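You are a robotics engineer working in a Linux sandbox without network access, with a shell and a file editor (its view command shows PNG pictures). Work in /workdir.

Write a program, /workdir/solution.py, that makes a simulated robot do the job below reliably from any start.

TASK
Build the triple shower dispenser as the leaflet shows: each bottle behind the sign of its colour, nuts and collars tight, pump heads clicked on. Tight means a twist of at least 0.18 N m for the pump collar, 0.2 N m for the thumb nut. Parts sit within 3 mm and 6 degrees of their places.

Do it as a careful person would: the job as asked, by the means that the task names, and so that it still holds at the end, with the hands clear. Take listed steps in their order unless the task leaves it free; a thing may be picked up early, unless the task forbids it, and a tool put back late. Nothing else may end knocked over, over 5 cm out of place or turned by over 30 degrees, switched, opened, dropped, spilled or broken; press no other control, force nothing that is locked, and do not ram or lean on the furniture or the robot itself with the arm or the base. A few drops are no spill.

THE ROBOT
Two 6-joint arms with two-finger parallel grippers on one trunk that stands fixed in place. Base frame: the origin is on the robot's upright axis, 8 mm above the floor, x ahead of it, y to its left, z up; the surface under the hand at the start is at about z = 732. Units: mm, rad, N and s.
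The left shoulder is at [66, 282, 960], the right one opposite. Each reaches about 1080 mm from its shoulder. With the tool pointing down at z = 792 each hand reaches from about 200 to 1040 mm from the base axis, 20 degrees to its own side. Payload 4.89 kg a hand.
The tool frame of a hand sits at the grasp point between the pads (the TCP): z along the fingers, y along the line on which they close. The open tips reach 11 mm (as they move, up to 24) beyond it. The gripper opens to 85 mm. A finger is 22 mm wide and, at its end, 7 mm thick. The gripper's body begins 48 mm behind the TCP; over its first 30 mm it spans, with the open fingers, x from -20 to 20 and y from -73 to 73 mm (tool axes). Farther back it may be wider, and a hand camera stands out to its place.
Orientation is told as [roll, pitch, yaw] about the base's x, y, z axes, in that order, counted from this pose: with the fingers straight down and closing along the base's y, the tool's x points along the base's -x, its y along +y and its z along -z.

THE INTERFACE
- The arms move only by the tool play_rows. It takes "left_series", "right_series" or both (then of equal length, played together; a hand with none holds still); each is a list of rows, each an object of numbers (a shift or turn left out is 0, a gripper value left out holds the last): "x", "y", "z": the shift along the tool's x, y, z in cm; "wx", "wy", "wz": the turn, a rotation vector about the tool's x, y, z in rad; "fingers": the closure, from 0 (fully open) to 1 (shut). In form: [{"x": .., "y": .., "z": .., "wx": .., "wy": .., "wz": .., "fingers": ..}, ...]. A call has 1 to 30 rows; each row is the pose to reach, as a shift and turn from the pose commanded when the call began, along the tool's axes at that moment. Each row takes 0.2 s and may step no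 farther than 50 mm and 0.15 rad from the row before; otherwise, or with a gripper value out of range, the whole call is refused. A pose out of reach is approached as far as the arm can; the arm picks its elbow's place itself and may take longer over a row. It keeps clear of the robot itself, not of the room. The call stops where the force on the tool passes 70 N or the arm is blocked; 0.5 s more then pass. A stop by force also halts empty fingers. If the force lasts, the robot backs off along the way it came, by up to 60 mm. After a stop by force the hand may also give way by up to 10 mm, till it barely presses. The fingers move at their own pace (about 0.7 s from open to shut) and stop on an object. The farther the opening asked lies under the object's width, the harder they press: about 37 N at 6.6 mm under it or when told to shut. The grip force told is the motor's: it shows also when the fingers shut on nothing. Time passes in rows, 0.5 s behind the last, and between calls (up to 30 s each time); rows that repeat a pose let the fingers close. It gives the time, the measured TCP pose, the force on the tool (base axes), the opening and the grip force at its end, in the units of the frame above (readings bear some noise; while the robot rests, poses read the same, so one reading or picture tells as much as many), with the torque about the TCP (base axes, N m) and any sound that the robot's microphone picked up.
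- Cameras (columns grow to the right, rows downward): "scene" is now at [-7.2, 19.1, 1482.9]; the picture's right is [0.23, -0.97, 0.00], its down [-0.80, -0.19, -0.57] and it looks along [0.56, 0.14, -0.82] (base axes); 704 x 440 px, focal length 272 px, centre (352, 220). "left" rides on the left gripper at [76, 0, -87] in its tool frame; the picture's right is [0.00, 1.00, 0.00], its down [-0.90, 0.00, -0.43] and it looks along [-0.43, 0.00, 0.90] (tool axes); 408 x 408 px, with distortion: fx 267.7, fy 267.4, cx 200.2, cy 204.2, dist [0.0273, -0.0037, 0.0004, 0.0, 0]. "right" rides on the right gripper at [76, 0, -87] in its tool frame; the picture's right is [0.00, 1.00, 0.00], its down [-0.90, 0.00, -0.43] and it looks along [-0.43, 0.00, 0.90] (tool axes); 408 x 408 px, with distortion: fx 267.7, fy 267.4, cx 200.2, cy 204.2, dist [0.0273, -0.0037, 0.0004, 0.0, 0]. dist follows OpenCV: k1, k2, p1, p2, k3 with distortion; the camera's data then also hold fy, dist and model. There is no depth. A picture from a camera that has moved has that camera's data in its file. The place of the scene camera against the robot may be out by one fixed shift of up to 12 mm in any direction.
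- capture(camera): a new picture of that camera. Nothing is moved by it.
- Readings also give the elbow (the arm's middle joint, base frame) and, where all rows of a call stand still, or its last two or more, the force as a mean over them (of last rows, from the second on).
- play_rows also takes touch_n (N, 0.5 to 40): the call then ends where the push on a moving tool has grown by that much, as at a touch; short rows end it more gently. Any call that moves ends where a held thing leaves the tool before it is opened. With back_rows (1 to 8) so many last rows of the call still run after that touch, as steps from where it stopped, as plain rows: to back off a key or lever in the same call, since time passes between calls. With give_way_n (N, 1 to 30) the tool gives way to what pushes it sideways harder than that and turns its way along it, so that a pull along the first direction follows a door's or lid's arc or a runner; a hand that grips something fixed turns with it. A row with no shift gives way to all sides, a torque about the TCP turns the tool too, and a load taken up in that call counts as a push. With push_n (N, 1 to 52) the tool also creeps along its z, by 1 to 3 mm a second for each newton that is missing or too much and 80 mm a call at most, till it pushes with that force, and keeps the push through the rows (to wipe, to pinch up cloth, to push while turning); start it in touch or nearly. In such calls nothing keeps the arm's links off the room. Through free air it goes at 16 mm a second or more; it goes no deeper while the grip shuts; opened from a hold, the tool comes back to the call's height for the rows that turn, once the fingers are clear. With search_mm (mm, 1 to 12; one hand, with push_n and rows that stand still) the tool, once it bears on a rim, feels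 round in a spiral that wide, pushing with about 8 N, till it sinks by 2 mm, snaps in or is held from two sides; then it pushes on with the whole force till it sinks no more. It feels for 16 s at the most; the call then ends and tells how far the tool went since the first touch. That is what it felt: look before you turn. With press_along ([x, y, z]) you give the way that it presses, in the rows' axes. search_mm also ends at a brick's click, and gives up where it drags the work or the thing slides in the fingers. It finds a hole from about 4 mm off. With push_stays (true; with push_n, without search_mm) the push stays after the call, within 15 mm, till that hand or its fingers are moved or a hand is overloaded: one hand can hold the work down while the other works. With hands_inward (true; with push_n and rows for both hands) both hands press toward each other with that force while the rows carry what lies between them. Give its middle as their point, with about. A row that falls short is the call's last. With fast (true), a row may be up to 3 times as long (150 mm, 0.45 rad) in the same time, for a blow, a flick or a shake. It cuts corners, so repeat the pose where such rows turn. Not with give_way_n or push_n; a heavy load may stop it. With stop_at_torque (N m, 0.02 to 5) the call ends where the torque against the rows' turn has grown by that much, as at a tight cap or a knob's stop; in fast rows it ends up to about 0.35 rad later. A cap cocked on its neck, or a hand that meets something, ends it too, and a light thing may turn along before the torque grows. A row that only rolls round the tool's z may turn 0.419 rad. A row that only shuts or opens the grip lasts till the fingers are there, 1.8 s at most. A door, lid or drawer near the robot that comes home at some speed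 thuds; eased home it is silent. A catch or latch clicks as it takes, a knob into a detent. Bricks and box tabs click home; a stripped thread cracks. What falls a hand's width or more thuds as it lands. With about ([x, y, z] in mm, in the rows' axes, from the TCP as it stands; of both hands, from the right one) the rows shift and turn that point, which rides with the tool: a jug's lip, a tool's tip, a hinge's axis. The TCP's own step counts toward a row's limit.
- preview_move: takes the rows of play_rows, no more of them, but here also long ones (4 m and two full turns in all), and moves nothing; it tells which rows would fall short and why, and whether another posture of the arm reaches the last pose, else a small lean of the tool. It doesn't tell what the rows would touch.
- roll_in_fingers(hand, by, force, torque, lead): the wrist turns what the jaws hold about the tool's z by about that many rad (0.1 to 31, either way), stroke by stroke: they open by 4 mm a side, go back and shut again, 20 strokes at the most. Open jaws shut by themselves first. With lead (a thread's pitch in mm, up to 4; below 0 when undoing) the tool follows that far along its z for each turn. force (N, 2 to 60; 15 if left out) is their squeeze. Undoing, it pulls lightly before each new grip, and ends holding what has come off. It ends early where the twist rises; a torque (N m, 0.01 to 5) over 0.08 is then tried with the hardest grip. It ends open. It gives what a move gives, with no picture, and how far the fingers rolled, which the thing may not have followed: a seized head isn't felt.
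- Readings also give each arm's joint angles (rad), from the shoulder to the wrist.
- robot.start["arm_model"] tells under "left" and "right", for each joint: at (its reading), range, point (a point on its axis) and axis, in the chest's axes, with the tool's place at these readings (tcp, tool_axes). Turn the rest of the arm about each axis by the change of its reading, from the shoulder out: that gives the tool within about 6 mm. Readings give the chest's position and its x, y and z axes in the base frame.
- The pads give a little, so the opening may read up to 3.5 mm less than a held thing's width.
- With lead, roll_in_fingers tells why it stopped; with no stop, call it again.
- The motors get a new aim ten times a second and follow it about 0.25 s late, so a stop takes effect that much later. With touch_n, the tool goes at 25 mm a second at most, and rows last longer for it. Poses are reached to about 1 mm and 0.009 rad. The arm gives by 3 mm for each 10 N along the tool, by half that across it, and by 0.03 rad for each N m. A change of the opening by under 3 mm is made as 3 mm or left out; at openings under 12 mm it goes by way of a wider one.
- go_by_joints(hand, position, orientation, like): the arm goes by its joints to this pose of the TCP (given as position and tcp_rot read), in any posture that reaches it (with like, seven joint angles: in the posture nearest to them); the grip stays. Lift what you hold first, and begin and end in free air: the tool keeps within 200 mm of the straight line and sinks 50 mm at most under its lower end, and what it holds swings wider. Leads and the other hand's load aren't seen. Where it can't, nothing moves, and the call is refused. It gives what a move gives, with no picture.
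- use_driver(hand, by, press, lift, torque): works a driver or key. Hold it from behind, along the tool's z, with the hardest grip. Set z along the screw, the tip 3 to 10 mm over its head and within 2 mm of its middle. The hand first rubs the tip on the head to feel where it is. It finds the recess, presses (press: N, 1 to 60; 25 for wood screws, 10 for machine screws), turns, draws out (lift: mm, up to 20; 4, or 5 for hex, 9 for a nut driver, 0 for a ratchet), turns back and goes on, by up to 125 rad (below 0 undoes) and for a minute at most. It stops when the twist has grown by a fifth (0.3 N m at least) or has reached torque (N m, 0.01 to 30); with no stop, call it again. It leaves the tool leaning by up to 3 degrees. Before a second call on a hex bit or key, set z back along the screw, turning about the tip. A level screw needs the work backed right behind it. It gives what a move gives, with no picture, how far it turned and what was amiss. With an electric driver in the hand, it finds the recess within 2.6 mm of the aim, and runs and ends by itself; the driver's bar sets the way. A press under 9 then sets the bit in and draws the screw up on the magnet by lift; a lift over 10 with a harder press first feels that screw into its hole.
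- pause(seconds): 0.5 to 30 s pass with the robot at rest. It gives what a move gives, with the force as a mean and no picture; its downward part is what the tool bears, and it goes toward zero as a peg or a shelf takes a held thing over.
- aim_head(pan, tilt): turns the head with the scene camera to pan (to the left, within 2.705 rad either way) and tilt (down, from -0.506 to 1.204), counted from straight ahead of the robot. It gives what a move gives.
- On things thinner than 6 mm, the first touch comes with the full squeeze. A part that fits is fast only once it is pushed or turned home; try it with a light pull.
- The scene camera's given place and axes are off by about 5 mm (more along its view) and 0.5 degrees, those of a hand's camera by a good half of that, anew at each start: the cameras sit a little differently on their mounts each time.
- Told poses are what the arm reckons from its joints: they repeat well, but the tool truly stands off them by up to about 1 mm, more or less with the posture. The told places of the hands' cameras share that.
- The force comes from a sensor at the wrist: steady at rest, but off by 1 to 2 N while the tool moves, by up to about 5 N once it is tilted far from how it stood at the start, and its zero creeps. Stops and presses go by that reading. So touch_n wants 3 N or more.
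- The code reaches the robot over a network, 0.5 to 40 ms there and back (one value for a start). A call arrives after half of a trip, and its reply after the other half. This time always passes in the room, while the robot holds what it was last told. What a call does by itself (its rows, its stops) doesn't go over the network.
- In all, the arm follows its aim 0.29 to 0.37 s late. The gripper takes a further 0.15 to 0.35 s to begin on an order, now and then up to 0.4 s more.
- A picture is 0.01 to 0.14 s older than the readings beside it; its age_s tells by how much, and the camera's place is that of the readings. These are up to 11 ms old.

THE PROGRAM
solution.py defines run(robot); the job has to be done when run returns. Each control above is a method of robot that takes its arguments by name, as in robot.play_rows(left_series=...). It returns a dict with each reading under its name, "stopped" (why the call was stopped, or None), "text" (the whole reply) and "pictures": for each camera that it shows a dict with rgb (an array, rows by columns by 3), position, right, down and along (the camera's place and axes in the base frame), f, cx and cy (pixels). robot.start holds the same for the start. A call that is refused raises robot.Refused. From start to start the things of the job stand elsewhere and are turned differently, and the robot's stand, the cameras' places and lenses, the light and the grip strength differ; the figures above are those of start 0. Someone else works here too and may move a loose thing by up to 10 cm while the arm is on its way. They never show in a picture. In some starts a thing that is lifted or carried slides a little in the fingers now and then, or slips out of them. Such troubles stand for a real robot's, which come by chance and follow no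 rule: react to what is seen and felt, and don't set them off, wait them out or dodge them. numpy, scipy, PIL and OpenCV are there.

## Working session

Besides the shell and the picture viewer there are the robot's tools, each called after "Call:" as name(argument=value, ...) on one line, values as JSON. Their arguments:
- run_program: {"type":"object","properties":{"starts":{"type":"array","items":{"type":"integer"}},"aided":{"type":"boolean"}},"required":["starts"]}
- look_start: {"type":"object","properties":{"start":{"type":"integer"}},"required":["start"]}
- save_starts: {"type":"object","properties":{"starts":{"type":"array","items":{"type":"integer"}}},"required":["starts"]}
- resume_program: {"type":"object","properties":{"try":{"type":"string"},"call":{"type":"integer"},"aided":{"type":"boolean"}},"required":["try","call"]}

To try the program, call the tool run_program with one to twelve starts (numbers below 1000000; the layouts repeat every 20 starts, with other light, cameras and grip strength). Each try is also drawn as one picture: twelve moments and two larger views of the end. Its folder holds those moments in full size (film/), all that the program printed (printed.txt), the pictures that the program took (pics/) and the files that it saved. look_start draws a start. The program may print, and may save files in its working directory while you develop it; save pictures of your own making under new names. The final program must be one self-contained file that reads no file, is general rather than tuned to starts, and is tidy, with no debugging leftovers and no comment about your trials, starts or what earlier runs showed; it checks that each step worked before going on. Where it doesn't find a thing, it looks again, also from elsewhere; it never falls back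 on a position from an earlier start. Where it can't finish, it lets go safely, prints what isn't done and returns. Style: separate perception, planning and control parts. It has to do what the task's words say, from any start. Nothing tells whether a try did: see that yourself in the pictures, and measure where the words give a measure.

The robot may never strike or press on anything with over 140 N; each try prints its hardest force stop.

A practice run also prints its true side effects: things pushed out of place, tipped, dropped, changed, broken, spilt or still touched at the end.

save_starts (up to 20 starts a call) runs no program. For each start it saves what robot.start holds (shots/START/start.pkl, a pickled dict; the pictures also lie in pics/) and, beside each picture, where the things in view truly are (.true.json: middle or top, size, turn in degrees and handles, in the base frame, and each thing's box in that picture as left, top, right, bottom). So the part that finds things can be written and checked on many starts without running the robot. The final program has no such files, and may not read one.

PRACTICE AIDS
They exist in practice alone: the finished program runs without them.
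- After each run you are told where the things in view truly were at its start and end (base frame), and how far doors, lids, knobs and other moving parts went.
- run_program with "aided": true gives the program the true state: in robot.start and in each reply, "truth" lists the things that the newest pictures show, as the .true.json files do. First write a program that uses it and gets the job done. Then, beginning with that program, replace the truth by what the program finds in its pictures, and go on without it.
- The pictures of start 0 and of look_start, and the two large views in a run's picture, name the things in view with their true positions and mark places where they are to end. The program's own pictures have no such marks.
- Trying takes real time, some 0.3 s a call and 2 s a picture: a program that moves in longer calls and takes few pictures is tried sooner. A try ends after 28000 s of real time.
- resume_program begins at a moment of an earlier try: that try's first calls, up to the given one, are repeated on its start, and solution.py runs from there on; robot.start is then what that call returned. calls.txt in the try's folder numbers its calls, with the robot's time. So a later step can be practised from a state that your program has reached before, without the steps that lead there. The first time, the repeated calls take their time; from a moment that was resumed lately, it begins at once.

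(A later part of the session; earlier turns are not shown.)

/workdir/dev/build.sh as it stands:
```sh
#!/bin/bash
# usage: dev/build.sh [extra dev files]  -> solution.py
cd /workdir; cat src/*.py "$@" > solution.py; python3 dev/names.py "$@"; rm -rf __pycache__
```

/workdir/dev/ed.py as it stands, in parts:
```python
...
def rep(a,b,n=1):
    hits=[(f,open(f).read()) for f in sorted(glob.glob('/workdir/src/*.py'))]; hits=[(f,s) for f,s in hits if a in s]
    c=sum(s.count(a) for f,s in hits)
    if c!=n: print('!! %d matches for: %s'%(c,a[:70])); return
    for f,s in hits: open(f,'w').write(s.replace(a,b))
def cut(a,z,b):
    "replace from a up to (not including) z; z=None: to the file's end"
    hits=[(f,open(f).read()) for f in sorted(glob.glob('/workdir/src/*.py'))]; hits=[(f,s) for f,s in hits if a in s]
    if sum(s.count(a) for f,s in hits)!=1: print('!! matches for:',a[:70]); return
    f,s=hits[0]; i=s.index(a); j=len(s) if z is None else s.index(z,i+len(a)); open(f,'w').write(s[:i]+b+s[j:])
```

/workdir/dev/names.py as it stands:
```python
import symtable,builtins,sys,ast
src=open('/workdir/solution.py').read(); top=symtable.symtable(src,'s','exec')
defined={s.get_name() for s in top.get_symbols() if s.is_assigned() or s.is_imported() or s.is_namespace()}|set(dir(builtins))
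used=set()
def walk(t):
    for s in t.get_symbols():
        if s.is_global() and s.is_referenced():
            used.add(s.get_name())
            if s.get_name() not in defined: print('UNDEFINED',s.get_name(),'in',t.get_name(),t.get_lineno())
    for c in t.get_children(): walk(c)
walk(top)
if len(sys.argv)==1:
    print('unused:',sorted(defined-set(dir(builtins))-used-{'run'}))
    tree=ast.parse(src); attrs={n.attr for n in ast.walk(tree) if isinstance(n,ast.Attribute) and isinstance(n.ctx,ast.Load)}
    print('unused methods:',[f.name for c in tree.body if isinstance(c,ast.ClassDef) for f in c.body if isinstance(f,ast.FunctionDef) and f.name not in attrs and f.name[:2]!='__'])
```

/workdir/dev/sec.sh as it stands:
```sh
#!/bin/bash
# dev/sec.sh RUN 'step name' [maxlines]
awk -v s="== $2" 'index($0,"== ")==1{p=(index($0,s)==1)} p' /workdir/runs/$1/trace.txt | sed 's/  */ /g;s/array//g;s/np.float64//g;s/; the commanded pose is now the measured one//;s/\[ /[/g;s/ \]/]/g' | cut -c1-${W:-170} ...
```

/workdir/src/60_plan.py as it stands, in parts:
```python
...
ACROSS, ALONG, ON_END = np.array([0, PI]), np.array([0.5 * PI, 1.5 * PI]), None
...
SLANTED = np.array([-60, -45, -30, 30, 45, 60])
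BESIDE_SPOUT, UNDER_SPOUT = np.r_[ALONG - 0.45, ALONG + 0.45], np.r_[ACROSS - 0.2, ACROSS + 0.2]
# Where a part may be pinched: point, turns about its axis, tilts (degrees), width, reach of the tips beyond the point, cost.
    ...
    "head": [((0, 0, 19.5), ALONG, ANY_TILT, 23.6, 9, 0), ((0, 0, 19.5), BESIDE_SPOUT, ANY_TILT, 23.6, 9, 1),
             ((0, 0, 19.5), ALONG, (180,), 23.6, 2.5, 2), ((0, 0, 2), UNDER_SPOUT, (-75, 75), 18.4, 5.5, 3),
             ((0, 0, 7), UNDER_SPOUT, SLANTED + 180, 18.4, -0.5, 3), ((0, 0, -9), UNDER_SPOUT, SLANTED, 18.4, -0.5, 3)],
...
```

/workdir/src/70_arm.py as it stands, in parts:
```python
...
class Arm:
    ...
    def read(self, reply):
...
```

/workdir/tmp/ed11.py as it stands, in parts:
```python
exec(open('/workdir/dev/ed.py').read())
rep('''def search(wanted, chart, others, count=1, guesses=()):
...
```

```bash
cd /workdir && cat src/80_job.py
```

```text
# =============================================================================
# CONTROL: the job
# =============================================================================
SEEN, SURE = 0.55, 0.72
ATTEMPTS = 12


class Builder:
    def __init__(self, robot):
        self.refused = robot.Refused
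        self.arms = [Arm(robot, side) for side in SIDES]
        self.scene, self.source = None, None
        self.surveys, self.looks = itertools.count(), itertools.count()

    # ---- moving

    def partner(self, arm):
        return self.arms[arm is self.arms[0]]

    def travel(self, arm, tool):
        if self.scene:
            path = plan_path(self.scene, arm.reach, arm.aim, tool, arm.opening, arm.load)
        else:
            top = raised(arm.aim, np.clip(tool[2, 3] - arm.aim[2, 3], 0, 2 * arm.reach.room(arm.aim)))
            path = arm.reach.sweep(arm.aim, top) + arm.reach.sweep(top, tool)
        if path is None:
            raise Trouble(f"there is no free way for the {arm.side} arm")
        if not arm.play(path):
            raise Trouble(f"the {arm.side} arm was stopped: {arm.stopped}")
        arm.rest()
        if length(difference(arm.tool, tool)[0]) > 3:
            arm.line(tool)
        if length(difference(arm.tool, tool)[0]) > 5:
            raise Trouble(f"the {arm.side} arm fell short")

    def park(self, arm):
        if length(difference(arm.aim, parking_pose(arm.side))[0]) > 10:
            self.travel(arm, parking_pose(arm.side))

    def go(self, arm, tool):
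        self.park(self.partner(arm))
        self.travel(arm, tool)

    # ---- looking

    def look_from(self, arm, tools):
        views = []
        for tool in tools:
            self.go(arm, tool)
            views.append(arm.look())
        return views

    def look_at(self, arm, thing, yaws, tilt=0.45, farther=0.0):
        target = np.r_[thing.pivot[:2], max(thing.pivot[2], thing.heights[1] - 30)]
        distance = 170 + 0.8 * thing.shape.radius + farther
        tools = [plan_view(self.scene, arm.reach, target, distance, yaw, tilt) for yaw in yaws]
        return self.look_from(arm, [tool for tool in tools if tool is not None])

    def look_around(self, thing):
        """Views of a thing from three sides, which change from one call to the next."""
        arm = min(self.arms, key=lambda arm: length(thing.pivot - arm.reach.base))
        yaws = bearing(thing.pivot - arm.reach.base) + np.array([-1.5, 1.5, 0]) + 0.4 * np.sin(2 * next(self.looks))
        return self.look_at(arm, thing, yaws, farther=50) or sum(self.survey(), [])

    def survey(self):
        attempt = next(self.surveys)
        return [self.look_from(arm, survey_poses(arm.side, attempt)) for arm in self.arms]

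    def explore(self):
        """Finds the stand, calibrates the cameras on it, and finds the rest of the kit."""
        for arm in self.arms:
            arm.line(raised(arm.aim, max(1130 - arm.aim[2, 3], 0)), 40.0)
            arm.fingers(FULL_OPENING)
        for _ in range(3):
            left, right = self.survey()
            views, pads = left + right, [Pads(left), Pads(right)]
            for pair in pads:
                pair.rough_mount()
            for view in views:
                view.mask_gripper()
            stand = find_stand(views, pads)
            if stand:
                break
        else:
            raise Trouble("the stand was not found")
        close = [self.look_from(arm, calibration_poses(arm.reach, stand)) for arm in self.arms[::-1]]
        calibrate(stand, views + close[0] + close[1], [Pads(left + close[1]), Pads(right + close[0])],
                  (5, 4, 3, 3, 2, 2, 1.5, 1.5))
        self.scene = Scene(find_kit(stand, find_leaflet(stand, views + close[0] + close[1]), views))

    def track_stand(self, views, guesses=()):
        """Measures the stand anew, with all that is fitted to it."""
        def tried(frame, freedom, reaches):
            scene.move_stand(frame)
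            return fit(scene.stand, views, freedom, scene.things, reaches, riders=scene.fitted.values()), scene.stand.frame

        scene, before = self.scene, self.scene.stand.frame
        places = [tried(before, NEARBY, reaches) for reaches in (FINE, WIDE[2:])]
        score, frame = ranked(places + [tried(guess, ON_TABLE, MEDIUM) for guess in guesses])[0]
        scene.move_stand(frame if score > SEEN - 0.1 else before)
        if score <= SEEN - 0.1:
            raise Trouble("the stand is not where it was")

    def locate_stand(self):
        """Measures a stand that may have been shifted; it is searched for if it is far off."""
        try:
            self.track_stand(self.look_around(self.scene.stand))
        except Trouble:
            chart = Chart(sum(self.survey(), []), self.scene.level, *TABLE_AREA, 4.0)
            self.track_stand(chart.views, [frame @ turn(2, angle) for _, frame in chart.candidates(self.scene.stand, 3)
                                           for angle in ACROSS])

    def charts(self, part, last_seen):
        """Charts on which to search for a part, the likeliest first, each with whether to try tumbled attitudes."""
        def chart_around(thing):
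            place = thing.at(raised(thing.frame, scene.level - thing.heights[0]))
            return Chart(self.look_around(place), scene.level, place.pivot[:2] - 180, place.pivot[:2] + 180, 2.0)

        scene, fixture = self.scene, SEATS.get(part.kind, [None])[0]
        if last_seen:
            yield from itertools.product([chart_around(part)], (False, True))
        for thing in scene.all(fixture):
            yield chart_around(thing), False
        chart = Chart(sum(self.survey(), []), scene.level, *TABLE_AREA, 3.0)
        if fixture:
            scene.things = [thing for thing in scene.things if thing.kind != fixture]
            scene.things += [thing for _, thing in search(Thing(fixture, np.eye(4), part.scale), chart, scene.things)]
        yield from itertools.product([chart], (False, True))

    def find(self, step, doubtful):
        """The part for a step. It is searched for if its place is unknown or in doubt."""
        scene = self.scene
        parts = sorted(scene.loose(step.kind, step.colour), key=lambda part: part is not doubtful)
        if parts and parts[0] is not doubtful and parts[0].frame[2, 2] > 0.99:
            return parts[0]
        part = parts[0] if parts else Thing(step.kind, step.goals(scene)[0], scene.stand.scale, step.colour)
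        scene.things, found = scene.besides(part), []
        for chart, tumbled in self.charts(part, bool(parts)):
            results = search(part, chart, scene.things, 2, [part.frame, *step.likely_frames(scene)], tumbled)
            found = ranked(found + [(score - 0.04 * tumbled - 0.03 * scene.tries_near(thing), thing)
                                    for score, thing in results if score > SEEN and (
                                        chart.cell < 3 or all(thing.gap(other) > 0 for _, other in found))])
            if found and found[0][0] > SURE:
                break
        if not found:
            raise Trouble(f"the {part} was not found")
        scene.things.append(found[0][1])
        return found[0][1]

    # ---- picking

    def plan(self, part, step):
        if part.kind == "sign" and part.frame[0, 1] < -0.5:
            part.frame = part.frame @ turn(2, PI)
        if part.kind == "bar" and part.frame[2, 2] < 0:
            part.frame = part.place(z=BAR_TOP) @ turn(0, PI)
        if SYMMETRY[part.kind] == ANY_TURN:
            part.frame = part.frame @ turn(2, bearing(part.frame[2]))
        move = plan_route(self.scene, self.arms, part, step)
        if move is None:
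            raise Trouble(f"no grasp takes the {part} to its place")
        return move

    def sight(self, part, move):
        """Measures a part from the side and from over its grasp, where the hand then stands."""
        arm, expected = move.arm, part.at(part.frame)
        grasp = part.frame @ move.grasp.frame
        yaw, roll = lean_and_yaw(grasp)[1], arm.reach.posture(grasp)[1]
        views = self.look_at(arm, part, [yaw - np.copysign(PI / 2, roll)])
        hovers = [grasp @ shift(z=-back) for back in np.arange(HOVER, 160, 15)]
        wide = [tool for tool in hovers if self.scene.arm_clearance(arm.reach, tool, FULL_OPENING) > 6]
        arm.fingers(FULL_OPENING if wide else move.grasp.opening)
        views += self.look_from(arm, (wide or hovers)[:1])
        others = self.scene.besides(part)
        fit(expected, views, ON_TABLE, others)
        seen = settle(expected, views, others, self.scene.level)[1]
        if likeness(seen, views[-1:], others) < SEEN - 0.1 or likeness(seen, views, others) < SEEN:
            raise Trouble(f"the {part} is not where it was")
        move, spin = difference(part.frame, seen.frame)
        part.frame = seen.frame
        if length(move) > 5 or length(spin) > 0.2:
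            raise Trouble(f"the {part} lies otherwise than it seemed")

    def grip(self, arm, part, grasp):
        tool = part.frame @ grasp.frame
        arm.fingers(grasp.opening)
        arm.line(tool @ shift(z=-32))
        if not arm.line(tool, 4.0, touch_n=5):
            raise Trouble(f"the fingers met something on the way to the {part}")
        if part.heights[1] < self.scene.level + 7 and arm.feel(-8 * UP, 3):
            arm.line(raised(arm.aim, 1.5))
        miss = inverse(arm.tool) @ tool
        arm.fingers(0)
        if not max(grasp.width - 4, 0.4) < arm.opening < grasp.width + 3:
            raise Trouble(f"the fingers did not close on the {part}")
        arm.load, arm.width, arm.clicked = part, arm.opening, False
        arm.hold = shift(miss[0, 3], 0, miss[2, 3]) @ turn(1, miss[0, 2]) @ inverse(grasp.frame)

    def lift(self, arm, height):
        part, start, self.source = arm.load, arm.aim, (arm.load.frame, height)
        if not arm.line(raised(start, height), 5.0, touch_n=min(7 + 3 * len(self.scene.tried_grips), 25)):
            arm.load = None
            arm.line(start)
            raise Trouble(f"the {part} does not come free")

    def check_hold(self, arm, view):
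        """Measures where the load sits in the fingers, as it may have slid."""
        seen = arm.load.at(arm.load.frame)
        fit(seen, [view], (3, 0.3, 3, 0.01, 0.15, 0.1), (), (8, 6, 4, 3, 2, 2), arm.tool[:3, :3])
        points = seen.shape.points[Outline(seen, view).index]
        slide = view.project(seen.to_base(points))[0] - view.project(arm.load.to_base(points))[0]
        if len(slide) and length(slide).mean() > 2.5:
            arm.load.frame, arm.hold = seen.frame, inverse(arm.tool) @ seen.frame

    # ---- placing

    def carry(self, arm, frame):
        self.go(arm, frame @ inverse(arm.hold))

    def lower(self, arm, goal, entry, landing=0.0):
        """Takes the load down to where it touches; tells whether that is as deep as it should go."""
        arm.line(raised(goal, entry + 4) @ inverse(arm.hold))
        arm.feel(-UP * (entry + 8))
        return arm.load.position[2] - goal[2, 3] < landing + 2.2

    def withdraw(self, arm):
        """Lets go, and backs off far enough to open the fingers wide."""
        arm.fingers(max(arm.opening, arm.width + PLAY))
        tools = [arm.aim @ shift(z=-back) for back in np.arange(HOVER, 160, 15)]
        tools = [tool for tool in tools if self.scene.arm_clearance(arm.reach, tool, FULL_OPENING) > 6] + tools
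        arm.line(tools[0])
        arm.fingers(FULL_OPENING)

    def set_down(self, arm, goal, entry):
        part = arm.load
        self.carry(arm, raised(goal, entry + 15))
        self.check_hold(arm, arm.look())
        self.lower(arm, goal, entry)
        self.withdraw(arm)
        part.frame = goal

    def insert(self, arm, step, goal):
        """Brings the load over its place, measures both once more, and lowers it. It feels for the way in if need be."""
        part = arm.load
        entry, landing = step.entry * part.scale, step.landing * part.scale
        self.check_hold(arm, arm.look())
        self.carry(arm, raised(goal, entry + 15))
        for _ in range(3):
            view = arm.look()
            self.check_hold(arm, view)
            self.track_stand([view])
            goal = step.goal_near(self.scene, goal)
            if self.lower(arm, goal, entry, landing):
                return
            arm.push_down(8, search_mm=3)
            if part.position[2] - goal[2, 3] < landing + 2.2:
                return
            arm.line(raised(arm.aim, goal[2, 3] + entry + 15 - part.position[2]))
        raise Trouble(f"the {part} does not go in")

    def screw(self, arm, step, part):
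        """Turns a nut or a collar down till it is tight."""
        torque, lead = THREADS[step.kind]
        seat = step.goal_near(self.scene, part.frame)
        seated = (seat @ inverse(arm.hold))[2, 3]
        for _ in range(8):
            stop = arm.roll(31, lead * part.scale, torque=torque)
            if "torque asked for" in stop:
                part.frame = seat
                return
            arm.line(tool_pose((*seat[:2, 3], max(arm.aim[2, 3], seated + 1)), lean_and_yaw(arm.aim)[1]))
        raise Trouble(f"the {part} does not get tight")

    def press(self, arm, step, part):
        """Pushes a pump head on till it clicks. Where the grip does not bear that, the shut fingers press on its top."""
        def clicks():
            for force in (12, 20, 28, 38, 50):
                if not arm.clicked:
                    arm.push_down(force)
            return arm.clicked

        arm.load, part.frame = None, step.goal_near(self.scene, part.frame)
        if not clicks():
            self.withdraw(arm)
            home = plan_press(self.scene, arm, part)
            self.go(arm, raised(home, HOVER))
            arm.fingers(0)
            arm.line(raised(home, step.entry + 3))
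            arm.feel(-UP * (step.entry + 4))
            if not clicks() and arm.tool[2, 3] > home[2, 3] + 1.5:
                raise Trouble("the head did not click")
            arm.line(raised(arm.aim, 10))

    def verify(self, arm, step, part):
        """Looks at a fitted part from two sides to see that it sits at its place."""
        yaw, roll = lean_and_yaw(arm.aim)[1], arm.reach.posture(arm.aim)[1]
        views = [arm.look()] + self.look_at(arm, part, [yaw - np.copysign(PI / 2, roll)], 0.6)
        self.track_stand(views)
        others = self.scene.besides(part)
        part.frame = step.goal_near(self.scene, part.frame)
        fit(part, views, (4, 4, 0, 0, 0, 0.1), others)
        score, seen = settle(part, views, others, self.scene.level)
        part.frame = seen.frame
        if score < SEEN or not step.holds(self.scene, part):
            raise Trouble(f"the {part} does not sit right")

    # ---- the steps

    def pull_stand(self):
        """Slides the empty stand a little nearer if one of its posts is out of reach."""
        stand, move = self.scene.stand, plan_pull(self.scene, self.arms)
        if move:
            arm, tool = move.arm, stand.frame @ move.grasp.frame
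            self.scene.tried_grips.append(tool)
            self.go(arm, tool @ shift(z=-HOVER))
            self.grip(arm, stand, move.grasp)
            arm.load = None
            arm.line(move.goal @ move.grasp.frame, 2.0, touch_n=25)
            self.withdraw(arm)
            stand.frame = move.goal
            self.locate_stand()
        return True

    def fit_part(self, step, part):
        """Takes a part to its place, or one move nearer; tells whether it is fitted."""
        at_place = step.holds(self.scene, part, step.landing)
        if at_place and not step.landing:
            return True
        move = self.plan(part, step)
        self.scene.tried_grips.append(part.frame @ move.grasp.frame)
        self.sight(part, move)
        self.grip(move.arm, part, move.grasp)
        if not (at_place and move.final):
            self.lift(move.arm, move.lift)
            if not move.final:
                self.set_down(move.arm, move.goal, move.descent)
                return False
            self.insert(move.arm, step, move.goal)
        if step.kind in THREADS:
            self.screw(move.arm, step, part)
        elif step.kind == "head":
            self.press(move.arm, step, part)
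        self.withdraw(move.arm)
        self.verify(move.arm, step, part)
        return True

    def recover(self):
        """Puts back what is held, and takes the hands out of the work."""
        for arm in self.arms:
            if arm.load:
                self.set_down(arm, *self.source)
            elif arm.opening < FULL_OPENING - 2:
                arm.width = max(arm.opening, arm.width)
                self.withdraw(arm)

    def persist(self, name, attempt):
        """Repeats an attempt till it is done. After trouble the hands are freed and the stand is measured anew."""
        troubled, self.scene.tried_grips = False, []
        for _ in range(ATTEMPTS):
            try:
                if troubled:
                    self.recover()
                    self.locate_stand()
                    troubled = False
                if attempt():
                    return
            except (Trouble, self.refused) as trouble:
                troubled = True
                print(f"{name}: {trouble}")
        raise Trouble(f"the {name} could not be put in place")

    def do(self, step, part=None):
        def attempt():
            nonlocal part
            part = self.find(step, part)
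            return self.fit_part(step, part)

        self.persist(step, attempt)
        self.scene.fitted[step] = part

    def inspect(self):
        """Looks once more at the parts that nothing locks in, and puts back any that has been knocked out."""
        scene = self.scene
        loose = [step for step in scene.fitted if step.kind in ("tray", "sign")]
        arm = min(self.arms, key=lambda arm: length(scene.stand.position - arm.reach.base))
        views = self.look_at(arm, scene.fitted[loose[0]], bearing(scene.stand.frame[:3, 1]) + np.array([-0.5, 0.5]), 0.6)
        self.track_stand(views)
        for step in loose:
            part = scene.fitted[step]
            if settle(part, views, scene.besides(part), scene.level)[0] < SEEN - 0.15:
                self.do(step, scene.fitted.pop(step))


def run(robot):
    builder, steps = Builder(robot), leaflet_steps()
    try:
        builder.explore()
        builder.persist("stand", builder.pull_stand)
        while steps:
            builder.do(steps[0])
            steps.pop(0)
        builder.inspect()
        print("The dispenser is built.")
    except (Trouble, robot.Refused) as trouble:
        print(f"Stopped, as {trouble}. Not done: {', '.join(map(str, steps)) or 'the last check'}.")
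    try:
        builder.recover()
        for arm in builder.arms:
            builder.park(arm)
    except (Trouble, robot.Refused) as trouble:
        print(f"The hands are not parked, as {trouble}.")
```

```bash
cd /workdir && cat dev/ed.py && cat dev/hook.py && cat dev/drops.py && cat dev/sum.sh && cat src/70_arm.py
```

```text
import glob
def rep(a,b,n=1):
    hits=[(f,open(f).read()) for f in sorted(glob.glob('/workdir/src/*.py'))]; hits=[(f,s) for f,s in hits if a in s]
    c=sum(s.count(a) for f,s in hits)
    if c!=n: print('!! %d matches for: %s'%(c,a[:70])); return
    for f,s in hits: open(f,'w').write(s.replace(a,b))
def cut(a,z,b):
    "replace from a up to (not including) z; z=None: to the file's end"
    hits=[(f,open(f).read()) for f in sorted(glob.glob('/workdir/src/*.py'))]; hits=[(f,s) for f,s in hits if a in s]
    if sum(s.count(a) for f,s in hits)!=1: print('!! matches for:',a[:70]); return
    f,s=hits[0]; i=s.index(a); j=len(s) if z is None else s.index(z,i+len(a)); open(f,'w').write(s[:i]+b+s[j:])


# ---------------- dev hooks
import pickle,time,traceback,sys
np.set_printoptions(suppress=True,precision=1,linewidth=200)
class D: log=[]; tr=open('trace.txt','w'); b=None; calls=0; t0=time.time(); truth={}; stack=[]; t=0; focus=None
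_print=print
def T(*a): _print(*a,file=D.tr,flush=True)
def print(x): T('  >',x); x.startswith(('The','Stop')) and _print(x[:70])
def dd(a,b):
    m,s=difference(a,b); return '%s %s'%(m,np.degrees(s))
def snap(): return [(t.kind,t.frame.copy(),t.scale,t.colour) for t in ([D.focus] if D.focus else [])+[t for t in (D.b.scene.things if D.b and D.b.scene else []) if t is not D.focus]]
def wrap_(cls,name,before=None,after=None):
    if not hasattr(cls,name): return
    f=getattr(cls,name)
    def g(*a,**k):
        c=before(*a,**k) if before else None
        if cls is Builder: D.stack.append(name)
        try: r=f(*a,**k)
        except Exception as e:
            if not getattr(e,'told',0): e.told=1; T('  !! %s in %s [view %d call %d]'%(str(e)[:200],name,len(D.log),D.calls))
            raise
        finally:
            if cls is Builder: D.stack.pop()
        if after: after(c,r,*a,**k)
        return r
    setattr(cls,name,g)
def _read(c,r,s,reply):
    D.calls+=1; D.t=reply['t']; s.reply=reply; s.heard=str(reply.get('heard',''))
    if s.heard or (s.stopped and "row's line" not in s.stopped): T('    ~ t%.1f'%D.t,s.stopped[:120],'| heard',s.heard,'open',s.opening,s.told[:3,3],s.force)
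wrap_(Arm,'read',after=_read)
def _look(c,v,s):
    D.calls+=1; d=dict(v.__dict__); d['rgb']=cv2.imencode('.jpg',v.rgb.astype(np.uint8),[1,96,cv2.IMWRITE_JPEG_SAMPLING_FACTOR,0x111111])[1]; d['clear']=d['picture']=None
    d['calibration']=s.side; d['tag']=([x for x in D.stack if x not in('travel',)] or ['?'])[-1]; d['truth']=D.truth; d['call']=D.calls; D.log.append((d,snap()))
wrap_(Arm,'look',after=_look)
wrap_(Arm,'roll',lambda s,*a,**k:s.tool,lambda c,r,s,*a,**k:T('    roll',a[0],s.reply.get('fingers rolled'),s.reply.get('strokes'),dd(c,s.tool)))
wrap_(Arm,'push_down',lambda s,*a,**k:s.tool,lambda c,r,s,*a,**k:T('    push',a,k,dd(c,s.tool),s.force))
def _do(s,step,*a): D.b=s; T('==',step,'view',len(D.log),'call',D.calls,'t %.0f real %.0f'%(D.t,time.time()-D.t0))
wrap_(Builder,'do',_do)
for n in 'explore find sight insert screw press travel recover set_down withdraw pull_stand locate_stand lift inspect'.split(): wrap_(Builder,n)
def _pick(s,part,m):
    D.focus=part; T('  pick',m.arm.side,'at',part.position-[0,0,s.scene.level],'up %.0f'%np.degrees(np.arccos(part.frame[2,2].clip(-1,1))),'cost',m.grasp.cost,'tilt %.0f'%np.degrees(np.arccos(-m.grasp.frame[2,2].clip(-1,1))),'lift',m.lift,'' if m.final else 'RELAY')
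wrap_(Builder,'plan',after=lambda c,r,s,part,step:_pick(s,part,r))
wrap_(Builder,'grip',after=lambda c,r,s,arm,part,g:T('    held %.1f/%.1f t%.1f'%(arm.opening,g.width,D.t)))
def _sight(s,part,*a): return part.frame,len(D.log)
def _sighted(c,r,s,part,*a): T('    sight',dd(c[0],part.frame),'like',*['%.2f'%x for x in D.like[-2:]])
wrap_(Builder,'sight',_sight,_sighted)
_lk=likeness; D.like=[]
def likeness(*a): r=_lk(*a); D.like=D.like[-3:]+[r]; return r
_ft=fit
def fit(t,*a,**k): D.f0=t.frame; D.q=_ft(t,*a,**k); D.f1=t.frame; D.ft=t; return D.q
_se=search
def search(w,*a,**k):
    r=_se(w,*a,**k)
    if D.b and D.b.scene: T('    search',w,[('%.2f'%q,t.position-[0,0,D.b.scene.level],int(np.degrees(np.arccos(t.frame[2,2].clip(-1,1))))) for q,t in r[:1]])
    return r
_st=settle
def settle(t,*a):
    r=_st(t,*a)
    if D.stack[-1:]==['inspect']: T('== inspect',t,'%.2f'%r[0],dd(t.frame,r[1].frame))
    return r
def tru(t,R=np.eye(3)):
    c=[u for u in D.truth if t.kind in u['name']]
    if not c: return ''
    u=min(c,key=lambda u:length(u['centre']-t.pivot)); return 'true %s'%(np.r_[(u['centre']-t.pivot)[:2],u['foot_top_z'][0]-t.heights[0]]@R)
def _hold(c,r,s,arm,*a):
    R=arm.tool[:3,:3]; m=inverse(arm.tool)@D.f1@inverse(c); T('    hold %.2f'%D.q,m[:3,3],np.degrees(difference(np.eye(4),m)[1]),'' if arm.hold is c else 'SLID',tru(arm.load.at(arm.tool@c),R))
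wrap_(Builder,'check_hold',lambda s,arm,*a:arm.hold,_hold)
wrap_(Builder,'track_stand',lambda s,*a:s.scene.stand.frame,lambda c,r,s,*a:T('    stand %.2f'%D.q,dd(c,s.scene.stand.frame)))
wrap_(Builder,'lower',after=lambda c,r,s,arm,goal,*a:T('    lower',r,dd(goal,arm.load.frame),arm.force))
_ver=Builder.verify
def verify(s,arm,step,part):
    try: return _ver(s,arm,step,part)
    finally: T('    verify %.2f'%D.like[-1],dd(step.goal_near(s.scene,part.frame),part.frame))
Builder.verify=verify; wrap_(Builder,'verify')
def judge(robot):
    b=D.b; st=b.scene.stand; arm=min(b.arms,key=lambda a:length(a.reach.base-st.position)); TT=[]
    for yaw in (-0.9,0.6):
        b.go(arm,plan_view(b.scene,arm.reach,st.to_base([0,0,90]),330,yaw,0.6)); D.focus=None; arm.look()
        for t in robot.capture(camera=arm.side).get('truth',[]):
            if not any(u['name']==t['name'] and length(np.subtract(u['centre'],t['centre']))<5 for u in TT): TT.append(t)
    b.park(arm); pickle.dump(TT,open('truth.pkl','wb'))
_run=run
def run(robot):
    cap=robot.capture
    class R:
        def __getattr__(s,n): return getattr(robot,n)
        def capture(s,**k): r=cap(**k); D.truth=r.get('truth',[]); return r
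    try:
        _run(R())
        if 'truth' in robot.start: judge(robot)
    except Exception: T(traceback.format_exc()); _print(traceback.format_exc()[-600:])
    T('END t %.0f real %.0f calls %d'%(D.t,time.time()-D.t0,D.calls))
    pickle.dump((D.log,{a.side:vars(a.calibration) for a in D.b.arms} if D.b else None),open('log.pkl','wb'))

# ---- forced drops (dev)
KEYS=[661, 554, 546, 597, 550, 595, 525, 667, 538, 568, 537, 527, 585, 635, 558, 598, 530, 662, 593, 532]; FORCED=range(13,19)
_travel=Builder.travel; _do2=Builder.do; _init=Builder.__init__
def init(s,robot):
    _init(s,robot); k=robot.start['left_position'][0]; s.forced=any(abs(KEYS[n]-k)<.7 for n in FORCED) if FORCED else True; s.rng=np.random.default_rng(int(robot.start['pictures']['left']['rgb'].sum()))
def travel(s,arm,tool):
    if arm.load and s.drop:
        s.drop=False; path=plan_path(s.scene,arm.reach,arm.aim,tool,arm.opening,arm.load); f=s.rng.uniform(0,.6); arm.play(path[:max(1,int(f*len(path)))]); T('    FORCED DROP %.2f'%f,arm.load.pivot-[0,0,s.scene.level],'stand',s.scene.stand.to_local(arm.load.pivot))
        arm.fingers(arm.opening+12); raise Trouble('forced drop')
    _travel(s,arm,tool)
def do(s,step,*a):
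    s.drop=s.forced and (step.place[0]==0 or s.rng.random()<.6)
    if step.host and step.host not in s.scene.fitted: return
    if step.kind=='head' and not any(k.kind=='insert' and k.place[0]==step.place[0] for k in s.scene.fitted): return
    try: _do2(s,step,*a)
    except Trouble:
        if not s.forced: raise
Builder.__init__,Builder.travel,Builder.do=init,travel,do
ATTEMPTS=7
#!/bin/bash
# dev/sum.sh RUNPREFIX : troubles per run
for d in /workdir/runs/$1*; do echo "## $(basename $d) $(grep END $d/trace.txt)"; grep -E '^  > ' $d/trace.txt | cut -c5-${W:-90} | uniq -c | sed 's/  */ /g;s/ 1 / /;s/the //g' | tr '\n' ';' | cut -c1-${N:-900}; echo; done
# =============================================================================
# CONTROL: one arm
# =============================================================================
POSE_SCATTER = np.diag([0.35] * 3 + [0.003] * 3) ** 2


class Trouble(Exception):
    """A step did not work out."""


class Arm:
    def __init__(self, robot, side):
        self.robot, self.side, self.calibration = robot, side, Calibration()
        self.reach = Reach(robot.start["arm_model"][side], np.array(robot.start["chest position"]))
        self.load, self.hold, self.width, self.clicked = None, None, 0.0, False
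        self.read(robot.start)
        self.told_aim, self.doubt, self.resting = self.told, 0.1 * POSE_SCATTER, True

    @property
    def tool(self):
        return self.calibration.offset @ self.told

    @property
    def aim(self):
        return self.calibration.offset @ self.told_aim

    @aim.setter
    def aim(self, tool):
        self.told_aim = inverse(self.calibration.offset) @ tool

    def read(self, reply):
        def value(name):
            return np.array(reply[f"{self.side}_{name}"], float)

        self.told = pose(value("position"), Rotation.from_euler("xyz", value("tcp_rot")).as_matrix()) @ TOOL_DOWN
        self.force, self.opening = value("contact_force"), float(value("opening"))
        self.stopped = reply["stopped"] or ""
        self.clicked |= any(sound in str(reply.get("heard")) for sound in ("snap", "click"))
        if self.load:
            self.load.frame = self.tool @ self.hold

    def check_load(self):
        if self.load and ("left the tool" in self.stopped or self.opening < max(self.width - 5, 0.3 * self.width)):
            lost, self.load = self.load, None
            raise Trouble(f"the {lost} slipped out of the fingers")

    def rows(self, poses, opening=None):
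        rows = []
        for target in poses:
            step = inverse(self.aim) @ target
            values = np.r_[step[:3, 3] / 10, Rotation.from_matrix(step[:3, :3]).as_rotvec()]
            rows.append(dict(zip(("x", "y", "z", "wx", "wy", "wz"), values.tolist())))
            if opening is not None:
                rows[-1]["fingers"] = float(np.clip(1 - opening / FULL_OPENING, 0, 1))
        return {f"{self.side}_series": rows}

    def play(self, poses, opening=None, **options):
        """Runs through the poses, a row each; tells whether the last was reached without a stop."""
        for first in range(0, len(poses), 30):
            batch, start = poses[first:first + 30], self.aim
            self.read(self.robot.play_rows(**self.rows(batch, opening), **options))
            self.aim, self.resting = batch[-1], False
            move = self.aim[:3, 3] - start[:3, 3]
            lever = np.block([[np.eye(3), np.cross(move, np.eye(3))], [np.zeros((3, 3)), np.eye(3)]])
            self.doubt = lever @ self.doubt @ lever.T
            if "on the row's line" in self.stopped:
                self.aim = nudged(self.aim, unit(move) * (unit(move) @ difference(self.aim, self.tool)[0]))
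                self.doubt[:3, :3] += 0.2 * np.outer(unit(move), unit(move))
            elif self.stopped or {"push_n", "give_way_n"} & set(options):
                self.lose_aim()
            self.check_load()
            if self.stopped:
                return False
        return True

    def line(self, tool, step=10.0, **options):
        reached = self.play(straight(self.aim, tool, step), **options)
        self.rest()
        return reached

    def feel(self, move, force=4.0):
        """Moves slowly by a vector; tells whether something was touched on the way."""
        return not self.line(nudged(self.aim, move), 3.0, touch_n=force)

    def push_down(self, force, **options):
        self.play([self.aim] * 8, push_n=force, press_along=(-self.aim[2, :3]).tolist(), **options)

    def roll(self, angle, lead, **options):
        """Turns what is between the fingers and lets go of it; tells why the turning stopped."""
        self.load = None
        self.read(self.robot.roll_in_fingers(hand=self.side, by=angle, force=15, lead=float(np.sign(angle) * lead), **options))
        self.lose_aim()
        return self.stopped

    def fingers(self, opening):
        self.load = None
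        if abs(opening - self.opening) > 1:
            self.play([self.aim], opening)
            self.rest()

    def lose_aim(self):
        self.aim, self.doubt, self.resting = self.tool, 4 * POSE_SCATTER, False

    def rest(self):
        """Lets the arm settle. Rows count from the commanded pose, so its estimate is corrected by the reading."""
        if not self.resting:
            self.read(self.robot.pause(seconds=0.5))
            self.resting = True
            miss = np.r_[difference(self.aim, self.tool)]
            if length(miss[:3]) > 3 or length(miss[3:]) > 0.03:
                self.doubt = 1000 * POSE_SCATTER
            gain = self.doubt @ np.linalg.inv(self.doubt + POSE_SCATTER)
            self.aim = nudged(self.aim, *np.split(gain @ miss, 2))
            self.doubt = self.doubt - gain @ self.doubt + 0.01 * POSE_SCATTER

    def look(self):
        self.rest()
        picture = self.robot.capture(camera=self.side)["pictures"][self.side]
        return View(picture, self.told, self.opening, self.calibration)
```

```bash
cd /workdir && cat > tmp/e.py <<'EOF'
exec(open('/workdir/dev/ed.py').read())
rep("BESIDE_SPOUT, UNDER_SPOUT = np.r_[ALONG - 0.45, ALONG + 0.45], np.r_[ACROSS - 0.2, ACROSS + 0.2]","BESIDE_SPOUT, NEAR_SPOUT = np.r_[ALONG - 0.45, ALONG + 0.45], np.r_[ACROSS - 0.55, ACROSS + 0.55]")
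cut("             ((0, 0, 19.5), ALONG, (180,), 23.6, 2.5, 2),","}\nPLAY","""             ((0, 0, 19.5), ALONG, (180,), 23.6, 2.5, 2), ((0, 0, 25), NEAR_SPOUT, SLANTED, 23.6, 4.9, 3),
             ((0, 0, 19.5), NEAR_SPOUT, np.r_[SLANTED, SLANTED + 180, -90, 90], 23.6, 2.1, 3)],
""")
EOF
python3 tmp/e.py && dev/build.sh dev/hook.py
```

```text
(no output)
```

Call:
run_program(starts=[105,106])

```text
start 105: the program ran to its end; ended at 2262 s after 989 calls; force stops 0; side effects: none; picture: runs/028_start105/film.png
truly, at the start (base frame, mm): dispenser stand middle [533.0, -72.0, 805.0], turned -5.0 degrees; drip tray middle [455.0, 164.0, 749.0], turned 93.0 degrees; square bottle middle [627.0, 297.0, 802.0], turned -123.0 degrees; shampoo sign middle [376.0, 251.0, 760.0], turned -61.0 degrees; pump insert middle [638.0, -231.0, 820.0], turned -92.0 degrees; square bottle middle [535.0, 429.0, 802.0], turned -85.0 degrees; conditioner sign middle [307.0, 379.0, 760.0], turned -61.0 degrees; pump insert middle [636.0, -290.0, 820.0], turned -92.0 degrees; square bottle middle [591.0, 98.0, 802.0], turned -101.0 degrees; body wash sign middle [342.0, 315.0, 760.0], turned -61.0 degrees; pump insert middle [635.0, -349.0, 820.0], turned -92.0 degrees; locking bar middle [330.0, 15.0, 754.0], turned -97.0 degrees; pump collar middle [552.0, -255.0, 747.0], turned 108.0 degrees; pump head middle [459.0, -159.0, 751.0], turned -85.0 degrees; pump collar middle [515.0, -196.0, 747.0], turned 89.0 degrees; pump head middle [390.0, -282.0, 754.0], turned -90.0 degrees
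truly, at the end (base frame, mm): dispenser stand middle [533.0, -72.0, 805.0], turned -5.0 degrees; drip tray middle [530.0, -100.0, 760.0], turned 174.0 degrees; square bottle middle [467.0, -29.0, 812.0], turned 176.0 degrees; shampoo sign middle [457.0, -132.0, 764.0], turned -5.0 degrees; pump insert middle [608.0, -43.0, 840.0], turned -65.0 degrees; square bottle middle [537.0, -36.0, 812.0], turned -94.0 degrees; conditioner sign middle [527.0, -139.0, 764.0], turned -5.0 degrees; pump insert middle [537.0, -36.0, 840.0], turned -65.0 degrees; square bottle middle [608.0, -42.0, 812.0], turned -95.0 degrees; body wash sign middle [598.0, -145.0, 764.0], turned -6.0 degrees; pump insert middle [467.0, -29.0, 840.0], turned -65.0 degrees; locking bar middle [537.0, -36.0, 852.0], turned 175.0 degrees; pump collar middle [537.0, -36.0, 872.0], turned 18.0 degrees; pump head middle [459.0, -159.0, 751.0], turned -85.0 degrees; pump collar middle [467.0, -29.0, 872.0], turned -12.0 degrees; pump head middle [390.0, -282.0, 754.0], turned -90.0 degrees
Stopped, as the left head could not be put in place. Not done: left he

start 106: the program ran to its end; ended at 1852 s after 820 calls; force stops 0; side effects: none; picture: runs/028_start106/film.png
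truly, at the start (base frame, mm): dispenser stand middle [530.0, 32.0, 798.0], turned -98.0 degrees; drip tray middle [400.0, 257.0, 747.0], turned 88.0 degrees; square bottle middle [534.0, 307.0, 795.0], turned 58.0 degrees; shampoo sign middle [292.0, 215.0, 757.0], turned -108.0 degrees; pump insert middle [566.0, -172.0, 811.0], turned -81.0 degrees; square bottle middle [577.0, 401.0, 795.0], turned -62.0 degrees; conditioner sign middle [334.0, 342.0, 757.0], turned -108.0 degrees; pump insert middle [575.0, -225.0, 811.0], turned -81.0 degrees; square bottle middle [521.0, 228.0, 795.0], turned -82.0 degrees; body wash sign middle [313.0, 278.0, 757.0], turned -108.0 degrees; pump insert middle [584.0, -278.0, 811.0], turned -81.0 degrees; locking bar middle [368.0, -21.0, 754.0], turned -90.0 degrees; pump collar middle [450.0, -185.0, 745.0], turned -27.0 degrees; pump head middle [354.0, -204.0, 758.0], turned -46.0 degrees; pump collar middle [469.0, -241.0, 745.0], turned 84.0 degrees; pump head middle [359.0, -268.0, 758.0], turned -89.0 degrees
truly, at the end (base frame, mm): dispenser stand middle [530.0, 32.0, 798.0], turned -98.0 degrees; drip tray middle [504.0, 35.0, 757.0], turned 82.0 degrees; square bottle middle [572.0, 92.0, 805.0], turned -7.0 degrees; shampoo sign middle [478.0, 104.0, 760.0], turned -98.0 degrees; pump insert middle [573.0, 92.0, 830.0], turned -55.0 degrees; square bottle middle [563.0, 27.0, 805.0], turned -97.0 degrees; conditioner sign middle [469.0, 40.0, 760.0], turned -98.0 degrees; pump insert middle [563.0, 28.0, 830.0], turned -51.0 degrees; square bottle middle [554.0, -36.0, 805.0], turned -98.0 degrees; body wash sign middle [460.0, -23.0, 760.0], turned -98.0 degrees; pump insert middle [554.0, -36.0, 830.0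], turned -53.0 degrees; locking bar middle [562.0, 28.0, 840.0], turned -98.0 degrees; pump collar middle [563.0, 27.0, 859.0], turned -45.0 degrees; pump head middle [552.0, 94.0, 896.0], turned -98.0 degrees; pump collar middle [554.0, -36.0, 859.0], turned 52.0 degrees; pump head middle [543.0, 30.0, 896.0], turned -98.0 degrees
The dispenser is built.
```

```bash
cd /workdir && dev/sum.sh 028; W=200 dev/sec.sh 028_start105 'left head' 90
```

```text
## 028_start105 END t 2262 real 2178 calls 991
 green sign: green sign does not go in; 12 left head: no grasp takes head to its place; Stopped, as left head could not be put in place. Not done: left head, middle head,;

## 028_start106 END t 1852 real 1939 calls 822
 The dispenser is built.;

== left head view 145 call 782 t 1763 real 1771
 search head [('0.82', ([436.7, -161.4, 25.2]), 179)]
 !! no grasp takes the head to its place in plan [view 148 call 791]
 > left head: no grasp takes the head to its place
 stand 0.76 [-0.5 -0.1 0.] [0. 0. 0.]
 search head [('0.82', ([436.7, -161.3, 25.2]), 179)]
 !! no grasp takes the head to its place in plan [view 154 call 809]
 > left head: no grasp takes the head to its place
 stand 0.73 [0.1 0.1 0.] [0. 0. 0.]
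 search head [('0.83', ([436.7, -161.4, 25.2]), 179)]
 !! no grasp takes the head to its place in plan [view 160 call 827]
 > left head: no grasp takes the head to its place
 stand 0.76 [-0.1 -0.2 0.] [0. 0. -0.]
 search head [('0.83', ([436.7, -161.5, 25.]), 179)]
 !! no grasp takes the head to its place in plan [view 166 call 845]
 > left head: no grasp takes the head to its place
 stand 0.76 [0.1 0.1 0.] [0. 0. 0.]
 search head [('0.83', ([436.7, -161.3, 25.]), 179)]
 !! no grasp takes the head to its place in plan [view 172 call 863]
 > left head: no grasp takes the head to its place
 stand 0.75 [0.1 0. 0.] [0. 0. -0.]
 search head [('0.82', ([436.7, -161.4, 25.]), 179)]
 !! no grasp takes the head to its place in plan [view 178 call 881]
 > left head: no grasp takes the head to its place
 stand 0.76 [-0.1 -0. 0.] [0. 0. -0.]
 search head [('0.81', ([436.5, -161.4, 25.2]), 179)]
 !! no grasp takes the head to its place in plan [view 184 call 899]
 > left head: no grasp takes the head to its place
 stand 0.74 [0. 0. 0.] [0. 0. 0.]
 search head [('0.83', ([436.6, -161.3, 25.2]), 179)]
 !! no grasp takes the head to its place in plan [view 190 call 917]
 > left head: no grasp takes the head to its place
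 stand 0.76 [-0. 0. 0.] [0. 0. -0.]
 search head [('0.84', ([436.8, -161.4, 25.2]), 179)]
 !! no grasp takes the head to its place in plan [view 196 call 935]
 > left head: no grasp takes the head to its place
 stand 0.76 [0.1 -0.1 0.] [0. 0. -0.]
 search head [('0.83', ([436.7, -161.4, 25.2]), 179)]
 !! no grasp takes the head to its place in plan [view 202 call 953]
 > left head: no grasp takes the head to its place
 stand 0.73 [-0.1 -0. 0.] [0. 0. 0.]
 search head [('0.83', ([436.7, -161.5, 25.2]), 179)]
 !! no grasp takes the head to its place in plan [view 208 call 971]
 > left head: no grasp takes the head to its place
 stand 0.77 [0. 0.1 0.] [0. 0. 0.]
 search head [('0.82', ([436.6, -161.5, 25.2]), 179)]
 !! no grasp takes the head to its place in plan [view 214 call 989]
 > left head: no grasp takes the head to its place
 !! the left head could not be put in place in do [view 214 call 989]
 > Stopped, as the left head could not be put in place. Not done: left head, middle head, right head.
END t 2262 real 2178 calls 991
```

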